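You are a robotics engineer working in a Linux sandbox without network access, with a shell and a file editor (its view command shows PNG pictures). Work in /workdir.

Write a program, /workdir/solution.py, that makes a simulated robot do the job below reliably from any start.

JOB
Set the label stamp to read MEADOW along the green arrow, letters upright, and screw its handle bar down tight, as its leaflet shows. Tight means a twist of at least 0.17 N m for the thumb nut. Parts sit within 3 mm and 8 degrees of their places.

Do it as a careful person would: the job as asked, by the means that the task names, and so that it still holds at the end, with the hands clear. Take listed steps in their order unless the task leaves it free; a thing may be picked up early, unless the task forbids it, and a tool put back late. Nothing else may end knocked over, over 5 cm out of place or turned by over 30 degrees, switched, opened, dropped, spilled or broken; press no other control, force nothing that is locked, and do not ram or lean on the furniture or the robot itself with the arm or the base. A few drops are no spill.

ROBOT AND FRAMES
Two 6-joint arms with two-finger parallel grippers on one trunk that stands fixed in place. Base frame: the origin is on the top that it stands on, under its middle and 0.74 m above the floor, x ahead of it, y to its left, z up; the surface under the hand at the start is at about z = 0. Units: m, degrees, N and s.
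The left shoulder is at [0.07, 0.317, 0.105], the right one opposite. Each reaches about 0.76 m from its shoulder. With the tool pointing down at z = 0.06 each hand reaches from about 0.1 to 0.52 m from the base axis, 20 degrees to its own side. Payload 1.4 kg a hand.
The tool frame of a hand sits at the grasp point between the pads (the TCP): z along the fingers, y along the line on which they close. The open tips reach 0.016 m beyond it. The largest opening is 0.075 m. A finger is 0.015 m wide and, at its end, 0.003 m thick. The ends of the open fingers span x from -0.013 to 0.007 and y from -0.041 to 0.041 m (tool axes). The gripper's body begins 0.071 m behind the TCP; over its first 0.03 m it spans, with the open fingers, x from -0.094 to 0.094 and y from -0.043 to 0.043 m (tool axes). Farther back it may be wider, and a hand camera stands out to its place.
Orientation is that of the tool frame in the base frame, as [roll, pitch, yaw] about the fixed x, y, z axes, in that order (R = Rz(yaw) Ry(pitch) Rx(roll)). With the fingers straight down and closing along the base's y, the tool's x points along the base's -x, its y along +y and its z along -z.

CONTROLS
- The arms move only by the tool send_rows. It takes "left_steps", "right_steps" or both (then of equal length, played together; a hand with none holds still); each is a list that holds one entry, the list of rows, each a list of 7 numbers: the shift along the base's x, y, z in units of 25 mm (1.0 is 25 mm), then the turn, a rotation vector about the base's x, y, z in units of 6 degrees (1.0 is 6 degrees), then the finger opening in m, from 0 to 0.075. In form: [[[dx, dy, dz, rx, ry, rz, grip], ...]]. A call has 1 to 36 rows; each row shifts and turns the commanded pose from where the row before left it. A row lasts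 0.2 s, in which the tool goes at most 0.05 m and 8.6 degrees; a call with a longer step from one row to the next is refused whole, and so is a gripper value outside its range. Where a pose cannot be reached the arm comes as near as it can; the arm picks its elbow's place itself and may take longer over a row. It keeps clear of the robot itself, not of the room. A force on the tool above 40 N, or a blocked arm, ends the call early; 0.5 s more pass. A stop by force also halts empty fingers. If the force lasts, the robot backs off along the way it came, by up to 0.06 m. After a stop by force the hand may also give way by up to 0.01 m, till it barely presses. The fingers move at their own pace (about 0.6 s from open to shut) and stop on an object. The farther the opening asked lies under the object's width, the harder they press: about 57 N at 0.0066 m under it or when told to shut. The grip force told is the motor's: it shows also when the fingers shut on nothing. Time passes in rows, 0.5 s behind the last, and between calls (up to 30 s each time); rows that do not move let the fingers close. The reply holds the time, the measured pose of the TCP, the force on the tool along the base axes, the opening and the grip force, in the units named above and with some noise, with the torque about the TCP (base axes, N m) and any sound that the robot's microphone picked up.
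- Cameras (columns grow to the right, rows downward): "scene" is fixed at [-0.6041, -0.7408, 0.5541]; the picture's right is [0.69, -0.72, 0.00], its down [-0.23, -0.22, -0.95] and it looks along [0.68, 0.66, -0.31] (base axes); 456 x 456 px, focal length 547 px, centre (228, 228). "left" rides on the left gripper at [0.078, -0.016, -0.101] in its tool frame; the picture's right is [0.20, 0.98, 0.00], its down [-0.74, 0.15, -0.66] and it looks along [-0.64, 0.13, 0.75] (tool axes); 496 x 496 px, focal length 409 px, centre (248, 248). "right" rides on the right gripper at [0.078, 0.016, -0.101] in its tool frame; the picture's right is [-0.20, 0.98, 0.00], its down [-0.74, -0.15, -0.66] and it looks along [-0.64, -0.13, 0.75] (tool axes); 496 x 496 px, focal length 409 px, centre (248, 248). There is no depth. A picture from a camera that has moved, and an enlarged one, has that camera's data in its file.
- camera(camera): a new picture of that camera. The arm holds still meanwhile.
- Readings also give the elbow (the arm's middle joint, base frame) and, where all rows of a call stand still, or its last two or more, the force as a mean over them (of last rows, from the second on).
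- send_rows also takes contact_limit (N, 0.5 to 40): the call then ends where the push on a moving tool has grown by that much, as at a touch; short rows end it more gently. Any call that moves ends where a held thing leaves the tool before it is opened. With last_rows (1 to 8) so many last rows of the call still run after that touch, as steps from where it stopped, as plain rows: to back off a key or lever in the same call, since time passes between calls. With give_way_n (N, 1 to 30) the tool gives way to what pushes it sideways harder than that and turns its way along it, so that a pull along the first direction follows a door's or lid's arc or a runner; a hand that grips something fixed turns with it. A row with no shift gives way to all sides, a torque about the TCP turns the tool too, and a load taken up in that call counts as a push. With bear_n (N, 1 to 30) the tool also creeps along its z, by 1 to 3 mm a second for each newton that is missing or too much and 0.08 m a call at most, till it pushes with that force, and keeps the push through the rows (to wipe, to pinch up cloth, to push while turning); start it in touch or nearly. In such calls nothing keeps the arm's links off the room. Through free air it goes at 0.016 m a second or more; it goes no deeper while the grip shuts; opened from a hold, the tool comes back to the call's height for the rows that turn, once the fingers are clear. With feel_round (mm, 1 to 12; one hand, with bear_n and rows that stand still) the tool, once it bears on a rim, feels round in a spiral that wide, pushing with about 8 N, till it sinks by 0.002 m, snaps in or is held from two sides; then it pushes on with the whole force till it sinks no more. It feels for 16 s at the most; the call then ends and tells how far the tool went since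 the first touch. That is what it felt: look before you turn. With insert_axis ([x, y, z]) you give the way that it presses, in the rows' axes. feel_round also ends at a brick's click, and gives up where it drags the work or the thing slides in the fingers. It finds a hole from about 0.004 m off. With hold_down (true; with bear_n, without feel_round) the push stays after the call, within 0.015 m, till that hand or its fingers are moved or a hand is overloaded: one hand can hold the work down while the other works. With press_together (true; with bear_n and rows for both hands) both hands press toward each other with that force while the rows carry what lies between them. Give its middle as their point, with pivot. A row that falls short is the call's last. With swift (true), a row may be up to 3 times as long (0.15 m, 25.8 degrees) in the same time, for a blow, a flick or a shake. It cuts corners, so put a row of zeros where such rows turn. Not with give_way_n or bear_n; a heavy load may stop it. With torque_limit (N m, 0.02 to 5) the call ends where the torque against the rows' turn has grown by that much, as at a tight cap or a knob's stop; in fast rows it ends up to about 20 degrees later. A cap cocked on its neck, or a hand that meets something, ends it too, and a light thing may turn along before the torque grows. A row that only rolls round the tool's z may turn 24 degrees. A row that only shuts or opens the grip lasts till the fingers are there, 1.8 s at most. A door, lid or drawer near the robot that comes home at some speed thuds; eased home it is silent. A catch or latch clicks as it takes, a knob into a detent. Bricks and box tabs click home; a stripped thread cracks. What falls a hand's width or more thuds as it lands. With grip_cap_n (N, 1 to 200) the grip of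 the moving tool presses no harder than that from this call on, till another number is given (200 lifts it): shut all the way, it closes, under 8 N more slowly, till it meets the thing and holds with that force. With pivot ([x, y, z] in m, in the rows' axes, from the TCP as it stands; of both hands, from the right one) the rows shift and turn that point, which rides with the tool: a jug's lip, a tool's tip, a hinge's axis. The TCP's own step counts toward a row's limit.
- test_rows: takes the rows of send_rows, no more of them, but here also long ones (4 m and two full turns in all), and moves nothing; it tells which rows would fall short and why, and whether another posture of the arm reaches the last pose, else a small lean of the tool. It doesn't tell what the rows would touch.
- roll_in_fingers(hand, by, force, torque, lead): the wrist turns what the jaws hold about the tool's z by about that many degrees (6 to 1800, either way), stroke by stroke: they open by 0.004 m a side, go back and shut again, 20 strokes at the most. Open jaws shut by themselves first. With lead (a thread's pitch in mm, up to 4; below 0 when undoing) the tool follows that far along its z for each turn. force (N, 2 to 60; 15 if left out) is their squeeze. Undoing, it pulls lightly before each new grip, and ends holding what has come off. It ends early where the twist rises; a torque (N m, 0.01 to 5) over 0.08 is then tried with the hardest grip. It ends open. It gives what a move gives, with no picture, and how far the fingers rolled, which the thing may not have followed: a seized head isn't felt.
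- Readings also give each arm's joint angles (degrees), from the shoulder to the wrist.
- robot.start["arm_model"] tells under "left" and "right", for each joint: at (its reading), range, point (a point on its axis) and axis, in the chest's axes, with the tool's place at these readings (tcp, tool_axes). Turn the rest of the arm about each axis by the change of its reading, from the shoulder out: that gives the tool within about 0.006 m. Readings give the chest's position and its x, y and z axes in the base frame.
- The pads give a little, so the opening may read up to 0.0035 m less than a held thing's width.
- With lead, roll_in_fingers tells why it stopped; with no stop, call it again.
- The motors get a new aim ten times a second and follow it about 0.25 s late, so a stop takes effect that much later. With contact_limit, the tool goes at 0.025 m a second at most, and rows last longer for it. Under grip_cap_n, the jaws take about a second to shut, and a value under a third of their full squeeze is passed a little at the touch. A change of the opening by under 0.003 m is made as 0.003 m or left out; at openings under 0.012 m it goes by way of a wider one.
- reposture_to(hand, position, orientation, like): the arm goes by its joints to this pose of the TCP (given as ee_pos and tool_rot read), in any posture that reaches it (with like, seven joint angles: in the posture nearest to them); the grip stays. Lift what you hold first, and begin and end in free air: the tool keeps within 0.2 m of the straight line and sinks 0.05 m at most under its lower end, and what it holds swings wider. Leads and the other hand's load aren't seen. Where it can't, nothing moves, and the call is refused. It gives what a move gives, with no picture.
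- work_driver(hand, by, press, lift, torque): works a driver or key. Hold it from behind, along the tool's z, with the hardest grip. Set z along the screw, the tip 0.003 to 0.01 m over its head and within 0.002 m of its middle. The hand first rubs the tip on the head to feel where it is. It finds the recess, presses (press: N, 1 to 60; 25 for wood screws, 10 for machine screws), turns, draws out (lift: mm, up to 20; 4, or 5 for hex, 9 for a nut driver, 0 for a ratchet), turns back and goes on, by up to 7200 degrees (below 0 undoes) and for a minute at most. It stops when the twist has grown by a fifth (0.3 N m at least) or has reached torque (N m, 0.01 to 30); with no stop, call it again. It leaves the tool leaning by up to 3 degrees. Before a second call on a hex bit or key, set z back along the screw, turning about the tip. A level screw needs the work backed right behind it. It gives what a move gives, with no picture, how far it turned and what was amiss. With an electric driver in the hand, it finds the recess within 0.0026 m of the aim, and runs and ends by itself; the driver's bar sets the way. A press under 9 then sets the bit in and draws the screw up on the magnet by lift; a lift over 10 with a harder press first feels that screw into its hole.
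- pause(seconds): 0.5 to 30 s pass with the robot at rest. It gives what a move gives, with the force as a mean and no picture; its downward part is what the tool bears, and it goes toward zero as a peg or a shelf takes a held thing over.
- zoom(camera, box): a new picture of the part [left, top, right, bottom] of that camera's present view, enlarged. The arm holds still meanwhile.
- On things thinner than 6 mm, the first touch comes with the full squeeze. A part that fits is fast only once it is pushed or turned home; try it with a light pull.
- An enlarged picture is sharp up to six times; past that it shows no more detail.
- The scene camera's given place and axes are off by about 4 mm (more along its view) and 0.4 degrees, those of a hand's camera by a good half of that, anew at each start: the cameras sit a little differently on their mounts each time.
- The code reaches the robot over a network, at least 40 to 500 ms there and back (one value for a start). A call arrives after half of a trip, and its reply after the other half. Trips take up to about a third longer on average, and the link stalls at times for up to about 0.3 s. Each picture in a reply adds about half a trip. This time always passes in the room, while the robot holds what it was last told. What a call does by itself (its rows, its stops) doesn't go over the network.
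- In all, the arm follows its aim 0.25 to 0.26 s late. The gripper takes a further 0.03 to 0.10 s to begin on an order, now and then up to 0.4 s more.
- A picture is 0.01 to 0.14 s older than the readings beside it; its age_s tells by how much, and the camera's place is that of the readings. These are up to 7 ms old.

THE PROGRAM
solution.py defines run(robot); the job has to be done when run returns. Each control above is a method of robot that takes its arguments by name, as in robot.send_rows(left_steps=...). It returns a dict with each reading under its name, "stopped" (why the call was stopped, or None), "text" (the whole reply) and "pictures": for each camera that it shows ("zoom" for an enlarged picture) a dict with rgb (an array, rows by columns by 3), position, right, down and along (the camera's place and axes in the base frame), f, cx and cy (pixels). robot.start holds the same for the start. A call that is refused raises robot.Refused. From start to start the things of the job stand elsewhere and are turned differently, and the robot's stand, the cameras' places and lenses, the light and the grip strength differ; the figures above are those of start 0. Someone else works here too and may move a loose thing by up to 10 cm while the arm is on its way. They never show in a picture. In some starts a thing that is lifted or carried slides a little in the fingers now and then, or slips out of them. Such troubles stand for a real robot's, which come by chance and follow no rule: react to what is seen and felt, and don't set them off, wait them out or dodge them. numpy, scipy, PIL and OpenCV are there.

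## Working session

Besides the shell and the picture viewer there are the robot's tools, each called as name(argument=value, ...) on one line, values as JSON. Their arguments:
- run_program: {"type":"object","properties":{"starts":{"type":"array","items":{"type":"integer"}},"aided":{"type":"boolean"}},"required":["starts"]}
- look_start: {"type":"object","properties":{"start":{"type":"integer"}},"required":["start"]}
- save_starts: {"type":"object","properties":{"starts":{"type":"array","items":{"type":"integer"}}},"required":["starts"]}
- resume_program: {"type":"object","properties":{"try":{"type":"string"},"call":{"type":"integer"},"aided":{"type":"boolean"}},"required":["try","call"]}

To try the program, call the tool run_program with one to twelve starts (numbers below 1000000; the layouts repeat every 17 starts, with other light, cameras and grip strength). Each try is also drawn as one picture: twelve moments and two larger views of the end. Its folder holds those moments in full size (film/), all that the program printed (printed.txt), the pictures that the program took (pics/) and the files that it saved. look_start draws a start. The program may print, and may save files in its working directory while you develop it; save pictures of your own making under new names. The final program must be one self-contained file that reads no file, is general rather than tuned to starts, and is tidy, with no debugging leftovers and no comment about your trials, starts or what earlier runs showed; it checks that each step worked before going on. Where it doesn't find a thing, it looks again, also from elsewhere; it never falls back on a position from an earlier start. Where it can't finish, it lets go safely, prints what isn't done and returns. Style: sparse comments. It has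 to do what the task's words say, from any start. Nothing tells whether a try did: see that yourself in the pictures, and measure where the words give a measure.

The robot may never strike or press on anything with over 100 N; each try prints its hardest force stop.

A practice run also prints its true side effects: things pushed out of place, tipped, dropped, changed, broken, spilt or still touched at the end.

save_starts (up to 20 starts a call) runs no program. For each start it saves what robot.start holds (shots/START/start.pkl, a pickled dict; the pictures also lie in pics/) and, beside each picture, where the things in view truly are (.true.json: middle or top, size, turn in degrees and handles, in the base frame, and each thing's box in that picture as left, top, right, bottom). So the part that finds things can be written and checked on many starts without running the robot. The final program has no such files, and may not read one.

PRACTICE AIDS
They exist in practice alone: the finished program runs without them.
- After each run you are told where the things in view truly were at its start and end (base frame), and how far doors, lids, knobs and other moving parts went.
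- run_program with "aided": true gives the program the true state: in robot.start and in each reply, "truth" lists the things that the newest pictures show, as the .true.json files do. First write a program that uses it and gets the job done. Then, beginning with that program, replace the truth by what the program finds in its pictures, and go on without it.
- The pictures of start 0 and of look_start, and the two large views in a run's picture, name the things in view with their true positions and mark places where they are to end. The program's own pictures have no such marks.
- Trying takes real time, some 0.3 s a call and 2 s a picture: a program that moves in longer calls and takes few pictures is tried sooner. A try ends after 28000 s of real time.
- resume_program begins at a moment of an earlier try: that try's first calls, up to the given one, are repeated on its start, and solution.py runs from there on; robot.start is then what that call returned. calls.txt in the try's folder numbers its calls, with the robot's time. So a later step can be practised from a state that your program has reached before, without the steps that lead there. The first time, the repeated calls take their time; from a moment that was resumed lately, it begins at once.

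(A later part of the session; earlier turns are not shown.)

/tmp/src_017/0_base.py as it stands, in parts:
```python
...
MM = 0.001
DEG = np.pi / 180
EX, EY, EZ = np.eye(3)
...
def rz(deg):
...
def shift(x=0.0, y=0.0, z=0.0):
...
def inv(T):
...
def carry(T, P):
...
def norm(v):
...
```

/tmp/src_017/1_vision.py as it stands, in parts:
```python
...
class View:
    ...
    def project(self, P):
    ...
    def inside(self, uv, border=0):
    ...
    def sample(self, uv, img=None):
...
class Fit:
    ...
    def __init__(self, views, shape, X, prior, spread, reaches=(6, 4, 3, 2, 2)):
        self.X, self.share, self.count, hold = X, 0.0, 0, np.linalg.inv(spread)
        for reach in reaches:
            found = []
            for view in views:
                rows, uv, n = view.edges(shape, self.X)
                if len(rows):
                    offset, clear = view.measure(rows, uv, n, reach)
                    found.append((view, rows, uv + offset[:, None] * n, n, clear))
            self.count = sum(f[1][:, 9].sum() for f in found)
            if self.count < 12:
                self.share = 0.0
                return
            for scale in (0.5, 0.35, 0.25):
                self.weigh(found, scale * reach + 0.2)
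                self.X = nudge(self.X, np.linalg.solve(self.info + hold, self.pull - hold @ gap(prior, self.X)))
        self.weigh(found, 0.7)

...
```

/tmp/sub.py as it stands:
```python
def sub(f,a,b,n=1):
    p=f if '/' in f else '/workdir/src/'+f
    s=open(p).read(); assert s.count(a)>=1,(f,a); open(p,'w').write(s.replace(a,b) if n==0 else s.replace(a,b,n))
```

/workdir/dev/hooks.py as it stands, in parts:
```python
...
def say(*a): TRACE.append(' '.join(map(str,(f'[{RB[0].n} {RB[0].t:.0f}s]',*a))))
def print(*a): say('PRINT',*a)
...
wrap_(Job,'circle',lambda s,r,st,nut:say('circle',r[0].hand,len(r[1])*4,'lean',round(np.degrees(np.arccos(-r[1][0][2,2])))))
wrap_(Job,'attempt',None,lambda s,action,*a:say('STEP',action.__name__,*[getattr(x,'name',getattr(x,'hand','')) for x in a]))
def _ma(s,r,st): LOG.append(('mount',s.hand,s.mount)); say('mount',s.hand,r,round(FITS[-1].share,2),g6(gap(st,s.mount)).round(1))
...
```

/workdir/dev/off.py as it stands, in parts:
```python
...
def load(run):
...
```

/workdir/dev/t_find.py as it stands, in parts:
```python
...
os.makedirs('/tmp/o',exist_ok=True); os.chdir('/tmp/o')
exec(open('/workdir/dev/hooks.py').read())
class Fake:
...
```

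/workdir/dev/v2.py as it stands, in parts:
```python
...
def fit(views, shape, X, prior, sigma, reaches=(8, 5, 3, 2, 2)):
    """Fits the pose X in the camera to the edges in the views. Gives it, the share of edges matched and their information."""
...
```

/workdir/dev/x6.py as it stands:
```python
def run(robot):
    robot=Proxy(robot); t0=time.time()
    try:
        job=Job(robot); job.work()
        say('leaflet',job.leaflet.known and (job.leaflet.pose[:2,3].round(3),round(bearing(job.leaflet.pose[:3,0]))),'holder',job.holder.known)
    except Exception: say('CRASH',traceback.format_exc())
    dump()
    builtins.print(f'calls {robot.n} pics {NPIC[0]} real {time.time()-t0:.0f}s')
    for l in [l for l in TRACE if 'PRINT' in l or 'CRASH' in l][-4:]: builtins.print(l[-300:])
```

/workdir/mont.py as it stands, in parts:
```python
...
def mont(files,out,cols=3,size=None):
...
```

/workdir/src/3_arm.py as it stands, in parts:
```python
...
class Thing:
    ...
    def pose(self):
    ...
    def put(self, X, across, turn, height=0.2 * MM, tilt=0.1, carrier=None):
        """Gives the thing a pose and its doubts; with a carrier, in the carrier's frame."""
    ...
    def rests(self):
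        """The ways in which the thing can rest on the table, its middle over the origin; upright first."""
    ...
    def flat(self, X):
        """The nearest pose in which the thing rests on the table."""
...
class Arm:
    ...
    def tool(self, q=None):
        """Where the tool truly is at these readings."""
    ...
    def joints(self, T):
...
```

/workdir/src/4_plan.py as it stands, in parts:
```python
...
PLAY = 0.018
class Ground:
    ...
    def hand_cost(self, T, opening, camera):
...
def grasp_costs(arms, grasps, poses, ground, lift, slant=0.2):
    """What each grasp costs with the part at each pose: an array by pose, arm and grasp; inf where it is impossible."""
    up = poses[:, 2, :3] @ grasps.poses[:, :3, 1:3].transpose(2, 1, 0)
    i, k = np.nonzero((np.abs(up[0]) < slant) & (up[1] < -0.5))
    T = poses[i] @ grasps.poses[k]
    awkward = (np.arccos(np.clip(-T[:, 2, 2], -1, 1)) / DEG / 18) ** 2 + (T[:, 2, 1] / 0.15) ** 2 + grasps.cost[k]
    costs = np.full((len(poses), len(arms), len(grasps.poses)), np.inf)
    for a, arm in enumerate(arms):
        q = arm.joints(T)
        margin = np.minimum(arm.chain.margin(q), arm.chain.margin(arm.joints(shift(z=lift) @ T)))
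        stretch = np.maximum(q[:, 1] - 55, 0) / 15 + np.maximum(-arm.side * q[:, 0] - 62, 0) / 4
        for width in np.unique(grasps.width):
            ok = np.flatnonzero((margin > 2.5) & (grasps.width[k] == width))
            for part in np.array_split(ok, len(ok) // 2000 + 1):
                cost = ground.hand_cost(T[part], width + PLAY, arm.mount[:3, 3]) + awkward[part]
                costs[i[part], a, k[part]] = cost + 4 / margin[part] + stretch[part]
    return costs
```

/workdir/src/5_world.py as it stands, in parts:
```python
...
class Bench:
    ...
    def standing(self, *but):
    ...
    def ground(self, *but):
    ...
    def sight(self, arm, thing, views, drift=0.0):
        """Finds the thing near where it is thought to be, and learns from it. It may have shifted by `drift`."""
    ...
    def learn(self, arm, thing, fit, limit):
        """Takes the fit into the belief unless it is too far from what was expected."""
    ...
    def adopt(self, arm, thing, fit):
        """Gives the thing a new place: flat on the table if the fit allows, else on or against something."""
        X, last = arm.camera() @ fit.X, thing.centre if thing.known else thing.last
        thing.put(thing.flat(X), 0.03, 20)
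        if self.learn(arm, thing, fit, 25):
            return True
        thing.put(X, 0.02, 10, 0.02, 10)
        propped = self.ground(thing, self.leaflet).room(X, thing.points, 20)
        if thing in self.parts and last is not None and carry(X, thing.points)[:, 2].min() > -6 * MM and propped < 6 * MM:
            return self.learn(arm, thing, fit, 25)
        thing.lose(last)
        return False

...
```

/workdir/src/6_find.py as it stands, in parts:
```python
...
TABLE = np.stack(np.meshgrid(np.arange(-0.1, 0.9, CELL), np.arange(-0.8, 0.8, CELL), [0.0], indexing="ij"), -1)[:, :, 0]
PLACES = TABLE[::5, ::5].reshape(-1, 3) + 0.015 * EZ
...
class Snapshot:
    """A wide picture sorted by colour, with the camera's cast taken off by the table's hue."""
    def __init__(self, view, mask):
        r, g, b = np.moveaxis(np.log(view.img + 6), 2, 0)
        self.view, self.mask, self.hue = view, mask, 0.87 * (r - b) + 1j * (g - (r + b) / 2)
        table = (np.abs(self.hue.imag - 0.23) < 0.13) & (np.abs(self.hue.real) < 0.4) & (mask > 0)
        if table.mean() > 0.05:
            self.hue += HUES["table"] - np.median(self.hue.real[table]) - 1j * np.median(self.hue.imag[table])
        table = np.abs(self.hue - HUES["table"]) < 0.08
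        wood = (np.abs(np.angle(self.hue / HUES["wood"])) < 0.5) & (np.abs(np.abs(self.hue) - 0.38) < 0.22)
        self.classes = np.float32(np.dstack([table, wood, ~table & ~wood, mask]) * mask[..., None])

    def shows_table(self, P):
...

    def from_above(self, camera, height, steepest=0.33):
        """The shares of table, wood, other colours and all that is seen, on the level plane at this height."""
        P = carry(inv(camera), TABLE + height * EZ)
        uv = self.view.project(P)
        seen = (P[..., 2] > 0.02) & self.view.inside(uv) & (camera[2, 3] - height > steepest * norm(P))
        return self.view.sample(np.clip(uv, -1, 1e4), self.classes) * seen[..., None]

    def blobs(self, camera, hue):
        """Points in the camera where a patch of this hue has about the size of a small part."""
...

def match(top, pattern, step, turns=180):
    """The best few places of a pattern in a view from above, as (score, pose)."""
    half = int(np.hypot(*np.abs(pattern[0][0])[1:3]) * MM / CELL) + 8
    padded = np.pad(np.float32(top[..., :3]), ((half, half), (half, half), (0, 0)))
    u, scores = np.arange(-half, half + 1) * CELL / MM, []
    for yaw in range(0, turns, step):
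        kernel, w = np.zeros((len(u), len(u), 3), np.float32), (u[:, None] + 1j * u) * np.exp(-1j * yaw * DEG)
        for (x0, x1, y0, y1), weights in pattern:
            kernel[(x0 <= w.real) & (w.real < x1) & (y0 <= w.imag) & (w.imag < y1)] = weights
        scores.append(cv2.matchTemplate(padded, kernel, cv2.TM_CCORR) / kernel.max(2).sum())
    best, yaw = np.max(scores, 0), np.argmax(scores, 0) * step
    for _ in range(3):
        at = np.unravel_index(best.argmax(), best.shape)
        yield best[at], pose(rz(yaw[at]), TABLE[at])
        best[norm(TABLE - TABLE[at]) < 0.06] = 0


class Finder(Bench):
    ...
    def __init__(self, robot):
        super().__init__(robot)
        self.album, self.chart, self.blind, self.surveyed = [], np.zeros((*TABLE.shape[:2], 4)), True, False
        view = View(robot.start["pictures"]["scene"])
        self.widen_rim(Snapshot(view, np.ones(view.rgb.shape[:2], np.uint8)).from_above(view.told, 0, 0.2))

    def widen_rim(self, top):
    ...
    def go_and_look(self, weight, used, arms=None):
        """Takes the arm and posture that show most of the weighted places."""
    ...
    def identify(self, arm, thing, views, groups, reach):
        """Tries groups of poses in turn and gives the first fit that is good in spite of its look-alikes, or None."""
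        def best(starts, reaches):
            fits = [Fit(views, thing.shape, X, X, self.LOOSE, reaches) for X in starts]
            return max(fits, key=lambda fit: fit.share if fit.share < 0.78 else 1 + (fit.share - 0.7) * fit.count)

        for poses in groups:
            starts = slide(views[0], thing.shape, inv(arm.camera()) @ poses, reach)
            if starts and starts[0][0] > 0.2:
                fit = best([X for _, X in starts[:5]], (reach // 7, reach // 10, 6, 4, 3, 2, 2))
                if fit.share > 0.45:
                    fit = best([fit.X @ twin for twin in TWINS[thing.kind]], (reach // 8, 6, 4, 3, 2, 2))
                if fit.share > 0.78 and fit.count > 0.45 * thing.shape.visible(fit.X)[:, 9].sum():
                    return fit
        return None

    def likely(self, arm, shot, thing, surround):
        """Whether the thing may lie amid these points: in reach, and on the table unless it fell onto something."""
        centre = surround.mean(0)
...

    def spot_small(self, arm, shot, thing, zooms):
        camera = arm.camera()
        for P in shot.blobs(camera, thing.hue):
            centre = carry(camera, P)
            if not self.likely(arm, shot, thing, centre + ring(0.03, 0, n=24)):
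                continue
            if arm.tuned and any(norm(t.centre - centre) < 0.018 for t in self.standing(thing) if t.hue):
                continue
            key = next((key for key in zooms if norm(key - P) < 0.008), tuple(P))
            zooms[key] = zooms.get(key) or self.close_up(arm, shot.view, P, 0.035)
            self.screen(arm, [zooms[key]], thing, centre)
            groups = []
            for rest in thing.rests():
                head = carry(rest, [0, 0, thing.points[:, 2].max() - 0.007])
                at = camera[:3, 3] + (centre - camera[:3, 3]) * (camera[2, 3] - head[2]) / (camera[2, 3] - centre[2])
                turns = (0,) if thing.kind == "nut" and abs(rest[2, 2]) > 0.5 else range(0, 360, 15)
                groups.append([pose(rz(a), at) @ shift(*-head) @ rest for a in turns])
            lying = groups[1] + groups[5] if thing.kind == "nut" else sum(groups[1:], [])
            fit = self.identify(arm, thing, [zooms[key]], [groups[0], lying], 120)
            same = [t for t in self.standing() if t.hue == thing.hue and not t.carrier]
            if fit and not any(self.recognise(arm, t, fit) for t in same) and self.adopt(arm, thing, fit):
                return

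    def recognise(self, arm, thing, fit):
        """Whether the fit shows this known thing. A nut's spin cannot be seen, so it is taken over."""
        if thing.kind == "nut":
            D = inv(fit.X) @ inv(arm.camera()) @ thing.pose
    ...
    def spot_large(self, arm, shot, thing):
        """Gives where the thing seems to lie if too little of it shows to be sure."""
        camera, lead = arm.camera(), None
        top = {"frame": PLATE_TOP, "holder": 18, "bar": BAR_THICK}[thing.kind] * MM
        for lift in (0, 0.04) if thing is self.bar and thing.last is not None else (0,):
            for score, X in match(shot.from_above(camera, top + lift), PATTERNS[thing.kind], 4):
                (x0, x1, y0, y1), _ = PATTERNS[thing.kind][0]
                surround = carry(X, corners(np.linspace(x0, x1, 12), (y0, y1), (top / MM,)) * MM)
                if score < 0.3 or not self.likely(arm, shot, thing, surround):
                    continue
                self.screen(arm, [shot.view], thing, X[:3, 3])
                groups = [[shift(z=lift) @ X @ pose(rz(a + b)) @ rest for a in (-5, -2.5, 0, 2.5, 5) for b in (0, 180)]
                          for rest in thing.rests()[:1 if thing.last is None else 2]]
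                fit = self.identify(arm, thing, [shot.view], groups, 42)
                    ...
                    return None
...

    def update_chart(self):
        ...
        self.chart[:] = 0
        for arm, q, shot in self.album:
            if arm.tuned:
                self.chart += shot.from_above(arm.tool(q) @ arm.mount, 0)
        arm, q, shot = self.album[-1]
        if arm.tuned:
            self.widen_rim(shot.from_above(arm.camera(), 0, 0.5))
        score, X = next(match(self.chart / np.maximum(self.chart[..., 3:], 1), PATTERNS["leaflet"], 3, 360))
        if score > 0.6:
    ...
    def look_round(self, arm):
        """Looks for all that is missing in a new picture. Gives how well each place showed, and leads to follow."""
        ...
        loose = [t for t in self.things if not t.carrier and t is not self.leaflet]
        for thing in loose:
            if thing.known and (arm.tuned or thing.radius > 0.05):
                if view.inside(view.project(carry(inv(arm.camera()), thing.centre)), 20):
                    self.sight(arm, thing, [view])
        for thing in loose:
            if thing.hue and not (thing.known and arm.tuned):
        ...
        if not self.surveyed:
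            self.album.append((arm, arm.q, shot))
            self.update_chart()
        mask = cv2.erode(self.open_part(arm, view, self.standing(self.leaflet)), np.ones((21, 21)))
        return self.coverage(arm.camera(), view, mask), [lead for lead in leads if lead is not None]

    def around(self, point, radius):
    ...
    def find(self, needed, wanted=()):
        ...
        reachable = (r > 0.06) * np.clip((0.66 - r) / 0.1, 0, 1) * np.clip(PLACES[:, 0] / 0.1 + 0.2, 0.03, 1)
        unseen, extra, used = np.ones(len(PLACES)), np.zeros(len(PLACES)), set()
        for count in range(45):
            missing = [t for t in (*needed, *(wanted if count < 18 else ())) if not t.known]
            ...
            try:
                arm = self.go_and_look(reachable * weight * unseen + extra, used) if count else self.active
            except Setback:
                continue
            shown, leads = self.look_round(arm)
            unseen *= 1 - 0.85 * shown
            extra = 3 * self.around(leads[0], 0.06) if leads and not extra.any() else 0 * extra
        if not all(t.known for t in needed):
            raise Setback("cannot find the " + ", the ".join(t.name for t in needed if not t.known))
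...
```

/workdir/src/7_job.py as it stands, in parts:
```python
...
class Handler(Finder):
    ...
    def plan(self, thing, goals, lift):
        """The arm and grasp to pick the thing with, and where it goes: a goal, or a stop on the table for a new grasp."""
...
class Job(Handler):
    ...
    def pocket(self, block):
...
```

```bash
cd /workdir; ls -d runs/020*; for s in 35 36 40 42 45 47; do ls runs/020_start$s 2>/dev/null | tail -3; done; free -m; df -h . | tail -1; du -sh runs; for s in 37 41 43 44 49 50; do echo == $s; grep "SETBACK\|STOPPED\|SHORT\|SOUND\|CRASH\|tighten \|stop'" runs/020_start$s/trace.txt | cut -c1-200; done
```

```text
runs/020_start35
runs/020_start36
runs/020_start37
runs/020_start40
runs/020_start41
runs/020_start42
runs/020_start43
runs/020_start44
runs/020_start45
runs/020_start47
runs/020_start49
runs/020_start50
pics
printed.txt
solution.py
pics
printed.txt
solution.py
pics
printed.txt
solution.py
pics
printed.txt
solution.py
pics
printed.txt
solution.py
pics
printed.txt
solution.py
               total        used        free      shared  buff/cache   available
Mem:            3984         371        3360          13         485        3613
Swap:              0           0           0
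/dev/vda        252G  4.6G   77G   6% /
3.1G	runs
== 37
[202 337s] PLAN letter D left at [0.5  0.29 0.02] up [0. 0. 1.] head 94 lean 0 ('stop', array([0.23, 0.07]), array([0., 0., 1.])) 2.7s
[260 436s] PLAN letter O left at [0.2  0.24 0.02] up [-0. -0.  1.] head -71 lean 0 ('stop', array([0.23, 0.07]), array([0., 0., 1.])) 2.1s
[410 679s] STOPPED send_rows stopped in row 6 (right hand): the held thing left the tool; the commanded pose is now the measured one
[410 679s] SETBACK the right arm stopped in row 6 (right hand): the held thing left the tool; the commanded pose is now the measured one
[411 681s] SETBACK the thumb nut 1 slipped out
[578 1120s] STOPPED send_rows stopped in row 6 (right hand): the torque grew by the amount asked; the commanded pose is now the measured one
[607 1159s] tighten 0.4 turned 27.1 w 0.023 [0.15, 0.17, 0.19, 0.23, 0.21, 0.18, 0.24, 0.27, 0.29, 0.26, 0.3, 0.31, 0.33, 0.4, 0.3, 0.38, 0.3, 0.45, 0.34]
[751 1541s] STOPPED send_rows stopped in row 31 (left hand): the torque grew by the amount asked; the commanded pose is now the measured one
[774 1572s] tighten 0.4 turned 18.1 w 0.0232 [0.2, 0.2, 0.21, 0.28, 0.27, 0.31, 0.31, 0.36, 0.27, 0.36, 0.34, 0.41, 0.29, 0.46, 0.34]
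[794 1604s] tighten 0.4 turned 1.9 w 0.0234 [0.36, 0.27, 0.44, 0.35]
== 41
[27 55s] SETBACK no free way for the left arm
[70 127s] PLAN letter M left at [0.52 0.22 0.02] up [0. 0. 1.] head 49 lean 10 ('stop', array([0.19, 0.12]), array([0., 0., 1.])) 7.1s
[505 962s] STOPPED send_rows stopped in row 30 (right hand): the torque grew by the amount asked; the commanded pose is now the measured one
[526 991s] tighten 0.39 turned 18.0 w 0.0239 [0.21, 0.2, 0.23, 0.2, 0.22, 0.29, 0.31, 0.31, 0.32, 0.38, 0.28, 0.43, 0.34]
[675 1382s] STOPPED send_rows stopped in row 34 (left hand): the torque grew by the amount asked; the commanded pose is now the measured one
[698 1414s] tighten 0.41 turned 24.0 w 0.0232 [0.22, 0.18, 0.16, 0.15, 0.16, 0.2, 0.29, 0.23, 0.26, 0.26, 0.3, 0.34, 0.35, 0.43, 0.38]
[722 1452s] tighten 0.38 turned 9.0 w 0.0232 [0.14, 0.19, 0.24, 0.24, 0.39, 0.3, 0.4, 0.35]
== 43
[201 406s] SETBACK cannot find the thumb nut 2
[424 780s] PLAN letter O left at [0.32 0.3  0.02] up [ 0. -0.  1.] head 79 lean 0 ('stop', array([0.23, 0.05]), array([0., 0., 1.])) 5.5s
[521 928s] SETBACK the letter W has slid in the fingers
[535 956s] PLAN letter W right at [ 0.42 -0.18  0.01] up [1. 0. 0.] head -90 lean -40 ('stop', array([ 0.42, -0.17]), array([0., 0., 1.])) 4.9s
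[767 1485s] STOPPED send_rows stopped in row 28 (right hand): the torque grew by the amount asked; the commanded pose is now the measured one
[790 1515s] tighten 0.39 turned 21.7 w 0.0231 [0.17, 0.24, 0.27, 0.27, 0.28, 0.25, 0.18, 0.27, 0.29, 0.34, 0.31, 0.35, 0.45, 0.33]
[922 1876s] STOPPED send_rows stopped in row 35 (right hand): the torque grew by the amount asked; the commanded pose is now the measured one
[946 1907s] tighten 0.37 turned 24.2 w 0.0231 [0.23, 0.27, 0.28, 0.27, 0.3, 0.32, 0.33, 0.29, 0.27, 0.22, 0.28, 0.31, 0.38, 0.31, 0.38, 0.36]
[963 1931s] tighten 0.4 turned 2.1 w 0.0234 [0.32, 0.43, 0.37]
== 44
[278 441s] PLAN letter W left at [0.54 0.24 0.02] up [ 0. -0.  1.] head -11 lean 50 ('stop', array([ 0.23, -0.07]), array([0., 0., 1.])) 5.8s
[536 1027s] STOPPED send_rows stopped in row 3 (right hand): the torque grew by the amount asked; the commanded pose is now the measured one
[557 1057s] tighten 0.39 turned 16.6 w 0.0232 [0.16, 0.18, 0.18, 0.22, 0.23, 0.29, 0.29, 0.31, 0.36, 0.3, 0.44, 0.34]
[719 1493s] STOPPED send_rows stopped in row 4 (left hand): the torque grew by the amount asked; the commanded pose is now the measured one
[747 1532s] tighten 0.36 turned 27.2 w 0.0232 [0.13, 0.15, 0.18, 0.15, 0.15, 0.19, 0.15, 0.22, 0.26, 0.27, 0.27, 0.27, 0.34, 0.37, 0.32, 0.4, 0.3, 0.41, 0.32]
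[776 1576s] tighten 0.38 turned 15.9 w 0.0232 [0.35, 0.29, 0.25, 0.18, 0.11, 0.14, 0.19, 0.26, 0.41, 0.3, 0.45, 0.31]
== 49
[135 271s] SETBACK the letter E is not where it was
[140 274s] PLAN letter E left at [0.59 0.2  0.01] up [ 0.  1. -0.] head -40 lean 40 ('stop', array([0.33, 0.29]), array([0., 1., 0.])) 8.0s
[165 338s] PLAN letter E left at [0.33 0.31 0.01] up [0. 1. 0.] head 90 lean -40 ('stop', array([0.43, 0.18]), array([0., 0., 1.])) 6.9s
[297 591s] PLAN letter O left at [0.44 0.03 0.02] up [ 0. -0.  1.] head -137 lean 0 ('stop', array([ 0.23, -0.07]), array([0., 0., 1.])) 2.5s
[558 1242s] STOPPED send_rows stopped in row 29 (right hand): the torque grew by the amount asked; the commanded pose is now the measured one
[585 1283s] tighten 0.31 turned 27.2 w 0.0231 [0.2, 0.19, 0.18, 0.22, 0.25, 0.25, 0.32, 0.3, 0.36, 0.26, 0.36, 0.29, 0.34, 0.31, 0.27, 0.23, 0.31, 0.31]
[596 1300s] tighten 0.41 turned 1.9 w 0.0235 [0.37, 0.28, 0.46, 0.35]
[747 1721s] STOPPED send_rows stopped in row 16 (right hand): the torque grew by the amount asked; the commanded pose is now the measured one
[767 1750s] tighten 0.38 turned 18.0 w 0.0238 [0.2, 0.18, 0.24, 0.24, 0.28, 0.27, 0.32, 0.33, 0.39, 0.28, 0.42, 0.33]
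[786 1781s] tighten 0.42 turned 7.3 w 0.0231 [0.26, 0.22, 0.29, 0.32, 0.46, 0.37]
== 50
[530 1063s] STOPPED send_rows stopped in row 35 (left hand): the torque grew by the amount asked; the commanded pose is now the measured one
[550 1094s] tighten 0.37 turned 16.2 w 0.0237 [0.2, 0.2, 0.24, 0.23, 0.27, 0.3, 0.33, 0.31, 0.39, 0.32, 0.4, 0.34]
[700 1501s] STOPPED send_rows stopped in row 35 (right hand): the torque grew by the amount asked; the commanded pose is now the measured one
[721 1534s] tighten 0.36 turned 16.7 w 0.0237 [0.17, 0.2, 0.26, 0.24, 0.22, 0.24, 0.31, 0.31, 0.34, 0.41, 0.31]
[745 1573s] tighten 0.36 turned 5.9 w 0.0229 [0.21, 0.24, 0.3, 0.4, 0.32]
```

```bash
cd /workdir; for s in 35 36 40 42 45 47; do echo $s $(ls runs/020_start$s/pics | wc -l) $(ls -la --time-style=full-iso runs/020_start$s/pics | sort -k7 | tail -1 | cut -c30-); cat runs/020_start$s/printed.txt | head -5; done; ls -la --time-style=full-iso runs/020_start37/printed.txt runs/020_start35/printed.txt runs/020_start35/solution.py; ls -la runs/020_start37/log.pkl; cat /sys/fs/cgroup/memory.max /sys/fs/cgroup/memory.peak /sys/fs/cgroup/memory.events 2>/dev/null; dmesg 2>/dev/null | tail
```

```text
35 90 96 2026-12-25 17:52:07.554619270 +0000 ..
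36 72 96 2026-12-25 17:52:13.755228671 +0000 .
40 68 96 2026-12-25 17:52:09.502619352 +0000 ..
42 74 96 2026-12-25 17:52:08.038619290 +0000 ..
45 76 88 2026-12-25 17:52:09.042619332 +0000 ..
47 64 96 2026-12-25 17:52:10.050619375 +0000 ..
-rw-r--r-- 1 agent agent     0 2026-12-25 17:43:41.812886211 +0000 runs/020_start35/printed.txt
-rw-r--r-- 1 agent agent 96999 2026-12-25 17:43:41.501655749 +0000 runs/020_start35/solution.py
-rw-r--r-- 1 agent agent   252 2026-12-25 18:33:52.190637300 +0000 runs/020_start37/printed.txt
-rw-r--r-- 1 agent agent 78829994 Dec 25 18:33 runs/020_start37/log.pkl
```

```bash
cd /workdir; grep "thumb nut\|lookout" runs/020_start43/trace.txt | awk -F'[][ ]' '$2<=215' | cut -c1-110 | grep -v "see . thumb nut 1 ok" | head -90
```

```text
[9 15s] lookout right [ 45.  -0.  -2.  -5. -10.  55.]
[13 15s] ADOPT thumb nut 1 True [0.27 0.02 0.01] [0. 0. 1.] 0
[16 26s] lookout right [ 45.  35. -45.  -5.  -8. 105.]
[17 26s] sightfail r thumb nut 1 0.00 n0
[20 34s] lookout right [ 60.  36. -45.  -5.  -8. 105.]
[26 42s] lookout right [ 60.  20. -28.  -5.  -8. 105.]
[31 51s] lookout right [ 60.  20. -28.  -5. -10.  56.]
[36 58s] lookout right [ 60.  36. -45.  -5. -10.  55.]
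[40 66s] lookout right [ 75.  36. -45.  -5. -10.  55.]
[44 73s] lookout right [ 75.  20. -28.  -5. -10.  55.]
[49 82s] lookout right [ 30. -12.  10.  -5. -11.  55.]
[51 82s] see r thumb nut 1 FAIL 1.00 n89 [ -51.4 -264.8    0.    11.4   -0.9   -0.1]
[51 82s] see r thumb nut 2 FAIL 1.00 n89 [ 0.1  1.4 -0.1 11.4 -0.8 -0. ]
[51 82s] ADOPT thumb nut 2 False
[52 82s] noid thumb nut 2 0.57 n40
[55 90s] lookout right [ 45. -11.  10.  -5.  -8. 105.]
[56 90s] sightfail r thumb nut 1 0.00 n0
[59 100s] lookout right [ 60.  20. -28.  -5.   0.   0.]
[63 110s] lookout right [  60.   20.  -28.   -5.    8. -105.]
[67 117s] lookout right [  60.   35.  -45.   -5.    8. -105.]
[71 125s] lookout right [ 60.  35. -44.  -5.  10. -55.]
[75 134s] lookout right [ 60.  35. -44.  -5.   0.   0.]
[79 142s] lookout right [ 45.  35. -45.  -5.  10. -55.]
[83 149s] lookout right [ 45.  20. -28.  -5.  10. -55.]
[87 155s] lookout right [ 60.  20. -28.  -5.  10. -55.]
[91 164s] lookout right [  45.   20.  -28.   -5.    8. -105.]
[96 178s] lookout right [ 45.  20. -28.  -5.  -8. 105.]
[100 186s] lookout right [ 30.  20. -27.  -5.  -8. 105.]
[104 194s] lookout right [-15.  20. -28.  -5.  -8. 105.]
[108 202s] lookout right [-45. -12.  10.  -4.  -8. 105.]
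[115 214s] lookout left [ 15.   0.  -2.  -5.  10. -55.]
[120 226s] lookout left [ -15.   -0.   -2.   -5.    8. -105.]
[122 226s] noid thumb nut 2 0.73 n36
[125 237s] lookout left [ -30.   -0.   -2.   -5.    8. -105.]
[129 246s] lookout left [-45.  -0.  -2.  -5.  10. -55.]
[133 256s] lookout left [-45.  -0.  -2.  -5.   0.  -0.]
[137 264s] lookout left [-45. -12.  10.  -5.   0.   0.]
[141 274s] lookout left [-45. -11.  10.  -5.  10. -55.]
[145 282s] lookout left [-30. -13.  10.  -5.  10. -55.]
[147 282s] noid thumb nut 2 0.53 n53
[150 292s] lookout left [-30. -25.  25.  -5.  10. -55.]
[155 301s] lookout left [-15. -24.  25.  -5.  10. -55.]
[156 301s] sightfail l thumb nut 1 0.00 n0
[159 312s] lookout left [ 60. -26.  25.  -5.  10. -55.]
[163 324s] lookout left [-75.   0.  -2.  -5.   9. -55.]
[167 334s] lookout left [-60.  -0.  -2.  -5.  -0.  -0.]
[171 342s] lookout left [-30.   0.  -2.  -5.   0.   0.]
[175 352s] lookout left [-30.   0.  -2.  -5. -10.  55.]
[179 361s] lookout left [-45.  -0.  -2.  -5.  -8. 105.]
[183 369s] lookout left [-30.   0.  -2.  -5.  -8. 105.]
[187 378s] lookout left [-30. -12.  10.  -5. -10.  55.]
[191 388s] lookout left [-30. -11.  10.  -5.   0.   0.]
[196 396s] lookout left [-60. -13.  10.  -5.  -0.  -0.]
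[200 406s] lookout left [ -45.  -11.   10.   -5.    8. -105.]
[201 406s] SETBACK cannot find the thumb nut 2
[201 406s] PRINT Setback: cannot find the thumb nut 2
[208 421s] lookout left [-45. -12.  10.  -5.  10. -55.]
[212 428s] lookout left [-30. -11.  10.  -5.  10. -55.]
[214 428s] noid thumb nut 2 0.53 n53
```

```bash
cd /workdir; grep "thumb nut 2\|lookout" runs/020_start43/trace.txt | awk -F'[][ ]' '$2>215 && $2<270' | cut -c1-110 | head -20;  awk -F'[][ ]' '$2>=9 && $2<50' runs/020_start43/trace.txt | grep "ADOPT\|noid\|FAIL" | cut -c1-100; python3 -c "
from mont import mont
import glob
f=sorted(glob.glob('runs/020_start43/d0051*'))+sorted(glob.glob('runs/020_start43/d02[1-3]*thumbnut2.jpg'))[:1]; print(f); mont(f,'m1.png',3,500)"
```

```text
[217 436s] lookout left [-15. -12.  10.  -5.  10. -55.]
[221 445s] lookout left [-60.  20. -28.  -5.  10. -55.]
[223 445s] see l thumb nut 2 ok 0.98 n101 [-0.   0.   2.2  0.2  0.1  0. ]
[223 445s] ADOPT thumb nut 2 True [ 0.23 -0.26  0.01] [-0. -0.  1.] 9
[226 454s] lookout left [ -45.   20.  -27.   -5.    8. -105.]
[227 454s] see l thumb nut 2 ok 1.00 n77 [ 0.1 -0.1 -0.2 -0.1  0.1  5.6]
[230 463s] lookout left [-60.  20. -28.  -5.  10. -55.]
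[231 463s] see l thumb nut 2 ok 0.99 n101 [-0.  -0.3 -0.  -0.1  0.  -8.4]
[234 471s] lookout left [-60.  20. -28.  -5.   0.   0.]
[235 471s] see l thumb nut 2 ok 1.00 n69 [ 0.6 -0.3  0.1 -0.1  0.  -0.1]
[241 490s] lookout right [ 45.   0.  -2.  -5. -10.  55.]
[245 498s] lookout right [ 30.  -0.  -1.  -5. -10.  55.]
[249 505s] lookout right [ 30. -12.  10.  -5. -10.  55.]
[250 505s] see r thumb nut 2 ok 0.89 n94 [ 0.4  0.1  0.2  0.   0.  -0. ]
[11 15s] noid letter E 0.41 n88
[12 15s] ADOPT letter D True [0.22 0.09 0.02] [-0.  0.  1.] 17
[13 15s] ADOPT letter W True [ 0.43 -0.07  0.02] [ 0. -0.  1.] 165
[13 15s] ADOPT thumb nut 1 True [0.27 0.02 0.01] [0. 0. 1.] 0
[13 15s] ADOPT stamp frame True [ 0.35 -0.08  0.04] [-0.  0.  1.] -87
[13 15s] ADOPT letter holder True [0.32 0.16 0.01] [ 0. -0.  1.] 93
[13 15s] noid handle bar 0.55 n120
[17 26s] noid handle bar 0.41 n70
[17 26s] noid handle bar 0.66 n138
[17 26s] noid handle bar 0.53 n159
[22 34s] ADOPT letter M True [0.38 0.3  0.02] [-0. -0.  1.] 3
[23 34s] noid letter O 0.86 n21
[23 34s] noid handle bar 0.51 n96
[23 34s] noid handle bar 0.51 n205
[23 34s] noid handle bar 0.23 n48
[28 42s] ADOPT letter O True [0.31 0.31 0.02] [0. 0. 1.] 170
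[28 42s] noid handle bar 0.35 n51
[28 42s] noid handle bar 0.47 n118
[28 42s] noid handle bar 0.35 n116
[33 51s] ADOPT letter A True [0.25 0.27 0.02] [-0.  0.  1.] 73
[33 51s] noid handle bar 0.43 n207
[33 51s] noid handle bar 0.70 n184
[37 58s] noid handle bar 0.45 n206
[37 58s] noid handle bar 0.23 n38
[37 58s] noid handle bar 0.41 n204
[41 66s] noid handle bar 0.00 n10
[41 66s] noid handle bar 0.23 n51
[46 73s] ADOPT letter E True [0.16 0.01 0.02] [ 0. -0.  1.] 19
[46 73s] noid handle bar 0.49 n159
[46 73s] noid handle bar 0.00 n10
[46 73s] noid handle bar 0.23 n150
['runs/020_start43/d0051_thumbnut1_FAIL.jpg', 'runs/020_start43/d0051_thumbnut2_FAIL.jpg', 'runs/020_start43/d0223_thumbnut2.jpg']
```

View /workdir/m1.png

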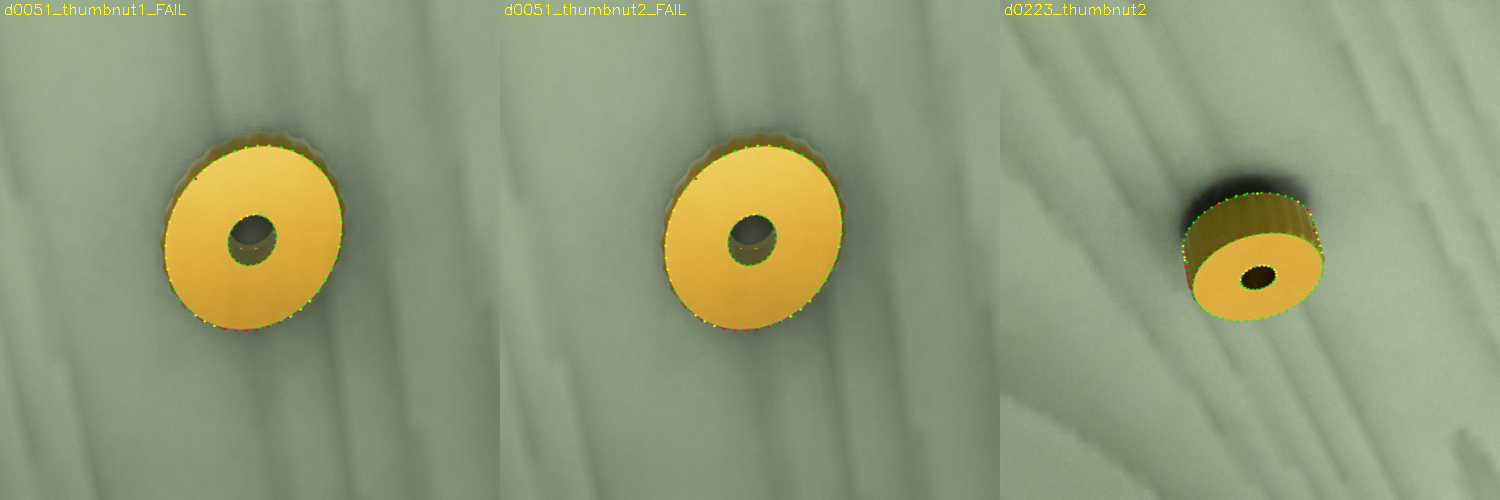

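```bash
cd /workdir; cat > /tmp/p2.py <<'E'
exec(open('/tmp/sub.py').read())
sub('1_vision.py','self.X, self.share, self.count, hold = X, 0.0, 0, np.linalg.inv(spread)','self.views, self.X, self.share, self.count, hold = views, X, 0.0, 0, np.linalg.inv(spread)')
sub('5_world.py','''        if self.learn(arm, thing, fit, 25):
            return True
        thing.put(X''','''        if self.learn(arm, thing, fit, 25):
            return True
        thing.put(thing.flat(X), 3 * MM, 3)
        if thing.kind == "nut" and self.sight(arm, thing, fit.views):
            return True
        thing.put(X''')
sub('6_find.py','''        self.view, self.mask, self.hue = view, mask, 0.87 * (r - b) + 1j * (g - (r + b) / 2)
''','''        self.view, self.mask, self.hue = view, mask, np.complex64(0.87 * (r - b) + 1j * (g - (r + b) / 2))
''')
sub('6_find.py','''        self.classes = np.float32(np.dstack([table, wood, ~table & ~wood, mask]) * mask[..., None])
''','''        self.classes = np.uint8(np.dstack([table, wood, ~table & ~wood, mask]) * mask[..., None] * 255)
''')
sub('6_find.py','''    def from_above(self, camera, height, steepest=0.33):
        """The shares of table, wood, other colours and all that is seen, on the level plane at this height."""
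        P = carry(inv(camera), TABLE + height * EZ)
        uv = self.view.project(P)
        seen = (P[..., 2] > 0.02) & self.view.inside(uv) & (camera[2, 3] - height > steepest * norm(P))
        return self.view.sample(np.clip(uv, -1, 1e4), self.classes) * seen[..., None]

''','')
sub('6_find.py','''def match(top''','''def from_above(view, classes, camera, height, steepest=0.33):
    """The shares of table, wood, other colours and all that is seen, on the level plane at this height."""
    P = carry(inv(camera), TABLE + height * EZ)
    uv = view.project(P)
    seen = (P[..., 2] > 0.02) & view.inside(uv) & (camera[2, 3] - height > steepest * norm(P))
    return view.sample(np.clip(uv, -1, 1e4), classes) * np.float32(seen[..., None] / 255)


def match(top''')
sub('6_find.py','''        self.widen_rim(Snapshot(view, np.ones(view.rgb.shape[:2], np.uint8)).from_above(view.told, 0, 0.2))
''','''        shot = Snapshot(view, np.ones(view.rgb.shape[:2], np.uint8))
        self.widen_rim(from_above(view, shot.classes, view.told, 0, 0.2))
''')
sub('6_find.py','shot.from_above(camera, top + lift)','from_above(shot.view, shot.classes, camera, top + lift)')
sub('6_find.py','''        for arm, q, shot in self.album:
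            if arm.tuned:
                self.chart += shot.from_above(arm.tool(q) @ arm.mount, 0)
        arm, q, shot = self.album[-1]
        if arm.tuned:
            self.widen_rim(shot.from_above(arm.camera(), 0, 0.5))
''','''        for arm, q, classes in self.album:
            if arm.tuned:
                self.chart += from_above(arm.view, classes, arm.tool(q) @ arm.mount, 0)
        if arm.tuned:
            self.widen_rim(from_above(arm.view, classes, arm.camera(), 0, 0.5))
''')
sub('6_find.py','self.album.append((arm, arm.q, shot))','self.album.append((arm, arm.q, shot.classes))')
sub('6_find.py','''    def spot_small(self, arm, shot, thing, zooms):
        camera = arm.camera()
''','''    def spot_small(self, arm, shot, thing, zooms):
        """Gives the places where the thing may lie, if it is not made out at any."""
        camera, leads = arm.camera(), []
''')
sub('6_find.py','''and self.adopt(arm, thing, fit):
                return

''','''and self.adopt(arm, thing, fit):
                return []
            leads.append(centre)
        return leads

''')
sub('6_find.py','''        """Gives where the thing seems to lie if too little of it shows to be sure."""
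        camera, lead = arm.camera(), None
''','''        camera, leads = arm.camera(), []
''')
sub('6_find.py','''                    return None
                lead = X[:3, 3] if lead is None and score > 0.4 else lead
        return lead
''','''                    return []
                leads += [X[:3, 3]] * int(score > 0.4)
        return leads
''')
sub('6_find.py','''        for thing in loose:
            if thing.hue and not (thing.known and arm.tuned):
                self.spot_small(arm, shot, thing, zooms)
        leads = [self.spot_large(arm, shot, thing) for thing in loose if not thing.hue and not thing.known]
''','''        leads = sum((self.spot_small(arm, shot, t, zooms) for t in loose if t.hue and not (t.known and arm.tuned)), [])
        leads += sum((self.spot_large(arm, shot, t) for t in loose if not t.hue and not t.known), [])
        leads = [p for p in leads if all(norm(p - t.centre) > 0.015 + 0.7 * t.radius for t in self.standing(self.leaflet))]
''')
sub('6_find.py','[lead for lead in leads if lead is not None]','leads')
sub('6_find.py','''        unseen, extra, used = np.ones(len(PLACES)), np.zeros(len(PLACES)), set()
''','''        unseen, leads, followed, used = np.ones(len(PLACES)), [], [], set()
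''')
sub('6_find.py','''            try:
                arm = self.go_and_look(reachable * weight * unseen + extra, used) if count else self.active
''','''            leads = [p for p in leads if sum(norm(p - before) < 0.05 for before in followed) < 2][:1]
            followed += leads
            weight = reachable * weight * unseen + sum(4 * self.around(p, 0.06) for p in leads)
            try:
                arm = self.go_and_look(weight, used) if count else self.active
''')
sub('6_find.py','''            extra = 3 * self.around(leads[0], 0.06) if leads and not extra.any() else 0 * extra
''','')
sub('dev/hooks.py',"say('STEP',action.__name__,","say('STEP',action.__name__,",1)
sub('dev/x6.py',"real {time.time()-t0:.0f}s'","real {time.time()-t0:.0f}s cpu {time.process_time():.0f}s rss {__import__(\"resource\").getrusage(0).ru_maxrss>>10}MB'")
E
python3 /tmp/p2.py; cat dev/t_find.py; sed -n '/def shows_table/,/^$/p' src/6_find.py
```

```text
exec(open('/workdir/dev/off.py').read())
import os
os.makedirs('/tmp/o',exist_ok=True); os.chdir('/tmp/o')
exec(open('/workdir/dev/hooks.py').read())
class Fake:
    Refused=ValueError
    def __init__(s,st): s.start=st; s.n=0; s.t=0
    def camera(s,camera): return {**s.call[4],'pictures':{camera:pic(s.call)}}
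    def zoom(s,camera,box):
        c=np.array(box).reshape(2,2).mean(0)
        for z in s.zooms:
            if norm(np.array(z[3]['box']).reshape(2,2).mean(0)-c)<12: return {'pictures':{'zoom':pic(z)}}
        p=pic(s.call); l,t,r,b=box; k=448/(r-l); say('fakezoom')
        return {'pictures':{'zoom':{**p,'rgb':cv2.resize(p['rgb'][t:b,l:r],None,fx=k,fy=k,interpolation=cv2.INTER_CUBIC),'f':p['f']*k,'cx':(p['cx']-l)*k,'cy':(p['cy']-t)*k}}}
for S in sys.argv[1:]:
    st,L,C=load(f'/workdir/runs/014_start{S}'); R=Fake(st); RB[0]=R; TRACE.clear()
    for f in glob.glob('*.jpg'): os.remove(f)
    job=Job(R); A={a.hand:a for a in job.arms}
    for e in L:
        if e[0]=='mount': A[e[1]].mount=e[2]
    calls=[e for e in L if e[0]=='call']; truth={}
    t0=time.time()
    for i,e in enumerate(calls):
        if e[2] not in('zoom','camera'):
            for a in job.arms: a.note(e[4])
        if e[2]=='camera' and i>1:
            R.call,R.n,R.zooms=e,e[1],[]
            for z in calls[i+1:]:
                if z[2]!='zoom': break
                R.zooms.append(z)
            for t in e[4]['truth']: truth[(t['name'],*t['centre'])]=t
            job.look_round(A[e[3]['camera']])
    open(f'/tmp/o/trace{S}.txt','w').write('\n'.join(TRACE))
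    out=[]
    for t in job.things:
        if not t.known: out.append(t.name+' MISSING'); continue
        c=t.centre if t.kind!='leaflet' else carry(t.pose,[0,.0965,0])
        k={'block':'letter block','nut':'thumb nut','leaflet':'stamp leaflet'}.get(t.kind,t.name)
        u=min((u for u in truth.values() if u['name']==k),key=lambda u:norm(c[:2]-u['centre'][:2]))
        out.append(f"{t.name.split()[-1]} {norm(c[:2]-u['centre'][:2])/MM:.0f}mm {(bearing(t.pose[:3,0])-u['yaw']+180)%360-180:.0f}"+('' if t.pose[2,2]>.99 else ' LYING'))
    builtins.print(S,f'{time.time()-t0:.0f}s',' | '.join(out))
    def shows_table(self, P):
        """Whether a fair part of these points in the camera show the table; at the leaflet's drawings they do not."""
        uv = self.view.project(P)
        near = self.view.sample(uv[None], self.classes)[0][self.view.inside(uv)].sum(0)
        return near[0] > 0.25 * near[3]
```

```bash
cd /workdir; python3 - <<'E'
exec(open('/tmp/sub.py').read())
sub('5_world.py','''        if self.learn(arm, thing, fit, 25):
            return True
        thing.put(thing.flat(X), 3 * MM, 3)
        if thing.kind == "nut" and self.sight(arm, thing, fit.views):
            return True
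''','''        if self.learn(arm, thing, fit, 25) or (thing.kind == "nut" and self.sight(arm, thing, fit.views)):
            return True
''')
s=open('dev/t_find.py').read()
s=s.replace("load(f'/workdir/runs/014_start{S}')","load(f'/workdir/runs/{S.split(\":\")[0]}')").replace("calls=[e for e in L if e[0]=='call']","calls=[e for e in L if e[0]=='call'][:int((S+':999').split(':')[1])]")
s=s.replace("if e[2] not in('zoom','camera'):","if e[2] not in('zoom','camera','test_rows'):").replace("job.look_round(A[e[3]['camera']])","say('LEADS',np.round(job.look_round(A[e[3]['camera']])[1],2).tolist())")
s+="    builtins.print('rss',__import__('resource').getrusage(0).ru_maxrss>>10)\n"
open('dev/t_find.py','w').write(s)
E
python3 dev/t_find.py 020_start43:57; grep "LEADS\|thumb nut 2" /tmp/o/trace020_start43:57.txt
```

```text
020_start43:57 49s frame 7mm 0 | holder 9mm -180 | leaflet 7mm 1 | M 11mm 1 | E 8mm 0 | A 10mm 0 | D 8mm 1 | O 10mm 1 | W 8mm -0 | handle bar MISSING | 1 8mm -63 | 2 5mm -146
rss 387
[3 0s] LEADS []
[10 0s] LEADS []
[17 0s] LEADS []
[21 0s] LEADS [[0.32, 0.32, 0.02]]
[27 0s] LEADS []
[32 0s] LEADS []
[37 0s] LEADS []
[41 0s] LEADS []
[45 0s] LEADS []
[50 0s] see r thumb nut 2 FAIL 1.00 n89 [ 0.4  1.3 -1.1 11.1 -3.1  0. ]
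[50 0s] see r thumb nut 2 ok 0.97 n92 [-0.4 -1.5 -0.1  0.1 -0.1  9.1]
[50 0s] ADOPT thumb nut 2 True [ 0.23 -0.25  0.01] [0. 0. 1.] 12
[50 0s] LEADS []
[56 0s] see r thumb nut 2 ok 0.92 n94 [ -0.1  -0.4   0.3  -0.    0.1 -11.6]
[56 0s] LEADS []
```

```bash
cd /workdir; python3 - <<'E'
exec(open('/tmp/sub.py').read())
s=open('src/4_plan.py').read()
a=s.index('    up = poses[:, 2, :3] @')
s=s[:a]+'''    up = poses[:, 2, :3] @ grasps.poses[:, :3, 1:3].transpose(2, 1, 0)
    pairs = np.argwhere((np.abs(up[0]) < slant) & (up[1] < -0.5))
    costs = np.full((len(poses), len(arms), len(grasps.poses)), np.inf)
    for part in np.array_split(pairs, len(pairs) // 3000 + 1):
        i, k = part.T
        T = poses[i] @ grasps.poses[k]
        awkward = (np.arccos(np.clip(-T[:, 2, 2], -1, 1)) / DEG / 18) ** 2 + (T[:, 2, 1] / 0.15) ** 2 + grasps.cost[k]
        for a, arm in enumerate(arms):
            q = arm.joints(T)
            margin = np.minimum(arm.chain.margin(q), arm.chain.margin(arm.joints(shift(z=lift) @ T)))
            stretch = np.maximum(q[:, 1] - 55, 0) / 15 + np.maximum(-arm.side * q[:, 0] - 62, 0) / 4
            for width in np.unique(grasps.width):
                ok = (margin > 2.5) & (grasps.width[k] == width)
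                room = ground.hand_cost(T[ok], width + PLAY, arm.mount[:3, 3])
                costs[i[ok], a, k[ok]] = room + awkward[ok] + 4 / margin[ok] + stretch[ok]
    return costs
'''
open('src/4_plan.py','w').write(s)
E
cat > /tmp/t.py <<'E'
exec(open('/workdir/dev/off.py').read())
import resource
rss=lambda:resource.getrusage(0).ru_maxrss>>10
print(rss())
class R:
    start=pickle.load(open('shots/8/start.pkl','rb'))
    class Refused(Exception): pass
    def test_rows(s,**k): return {'text':'every row is in reach'}
    def reposture_to(s,**k): raise s.Refused()
job=Job(R()); a=job.arms[0]; print(rss())
job.frame.put(pose(rz(-90),[.302,.01,.028]),1e-3,1); job.holder.put(pose(rz(-90),[.287,.255,0]),1e-3,1)
D=job.blocks[3]; job.use=lambda arm:None; job.bare=lambda p:np.ones(len(p),bool)
for X in D.rests():
    D.put(pose(rz(-30),[.25,-.2,0])@X,1e-3,1)
    t=time.time(); r=job.plan(D,job.frame.pose@job.pocket(D)[None],.025); print(r[1:3],r[3] is not None and r[3][2,:3].round(1),time.time()-t,rss())
E
python3 /tmp/t.py
```

```text
86
111
(np.int64(224), np.int64(0)) False 0.08279252052307129 124
(np.int64(172), None) [0. 0. 1.] 4.119784593582153 159
(np.int64(328), None) [ 0. -1.  0.] 3.9841740131378174 164
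(np.int64(278), None) [0. 0. 1.] 3.9012458324432373 164
(np.int64(169), None) [0. 0. 1.] 3.98701810836792 164
(np.int64(64), None) [0. 1. 0.] 3.989485502243042 164
```

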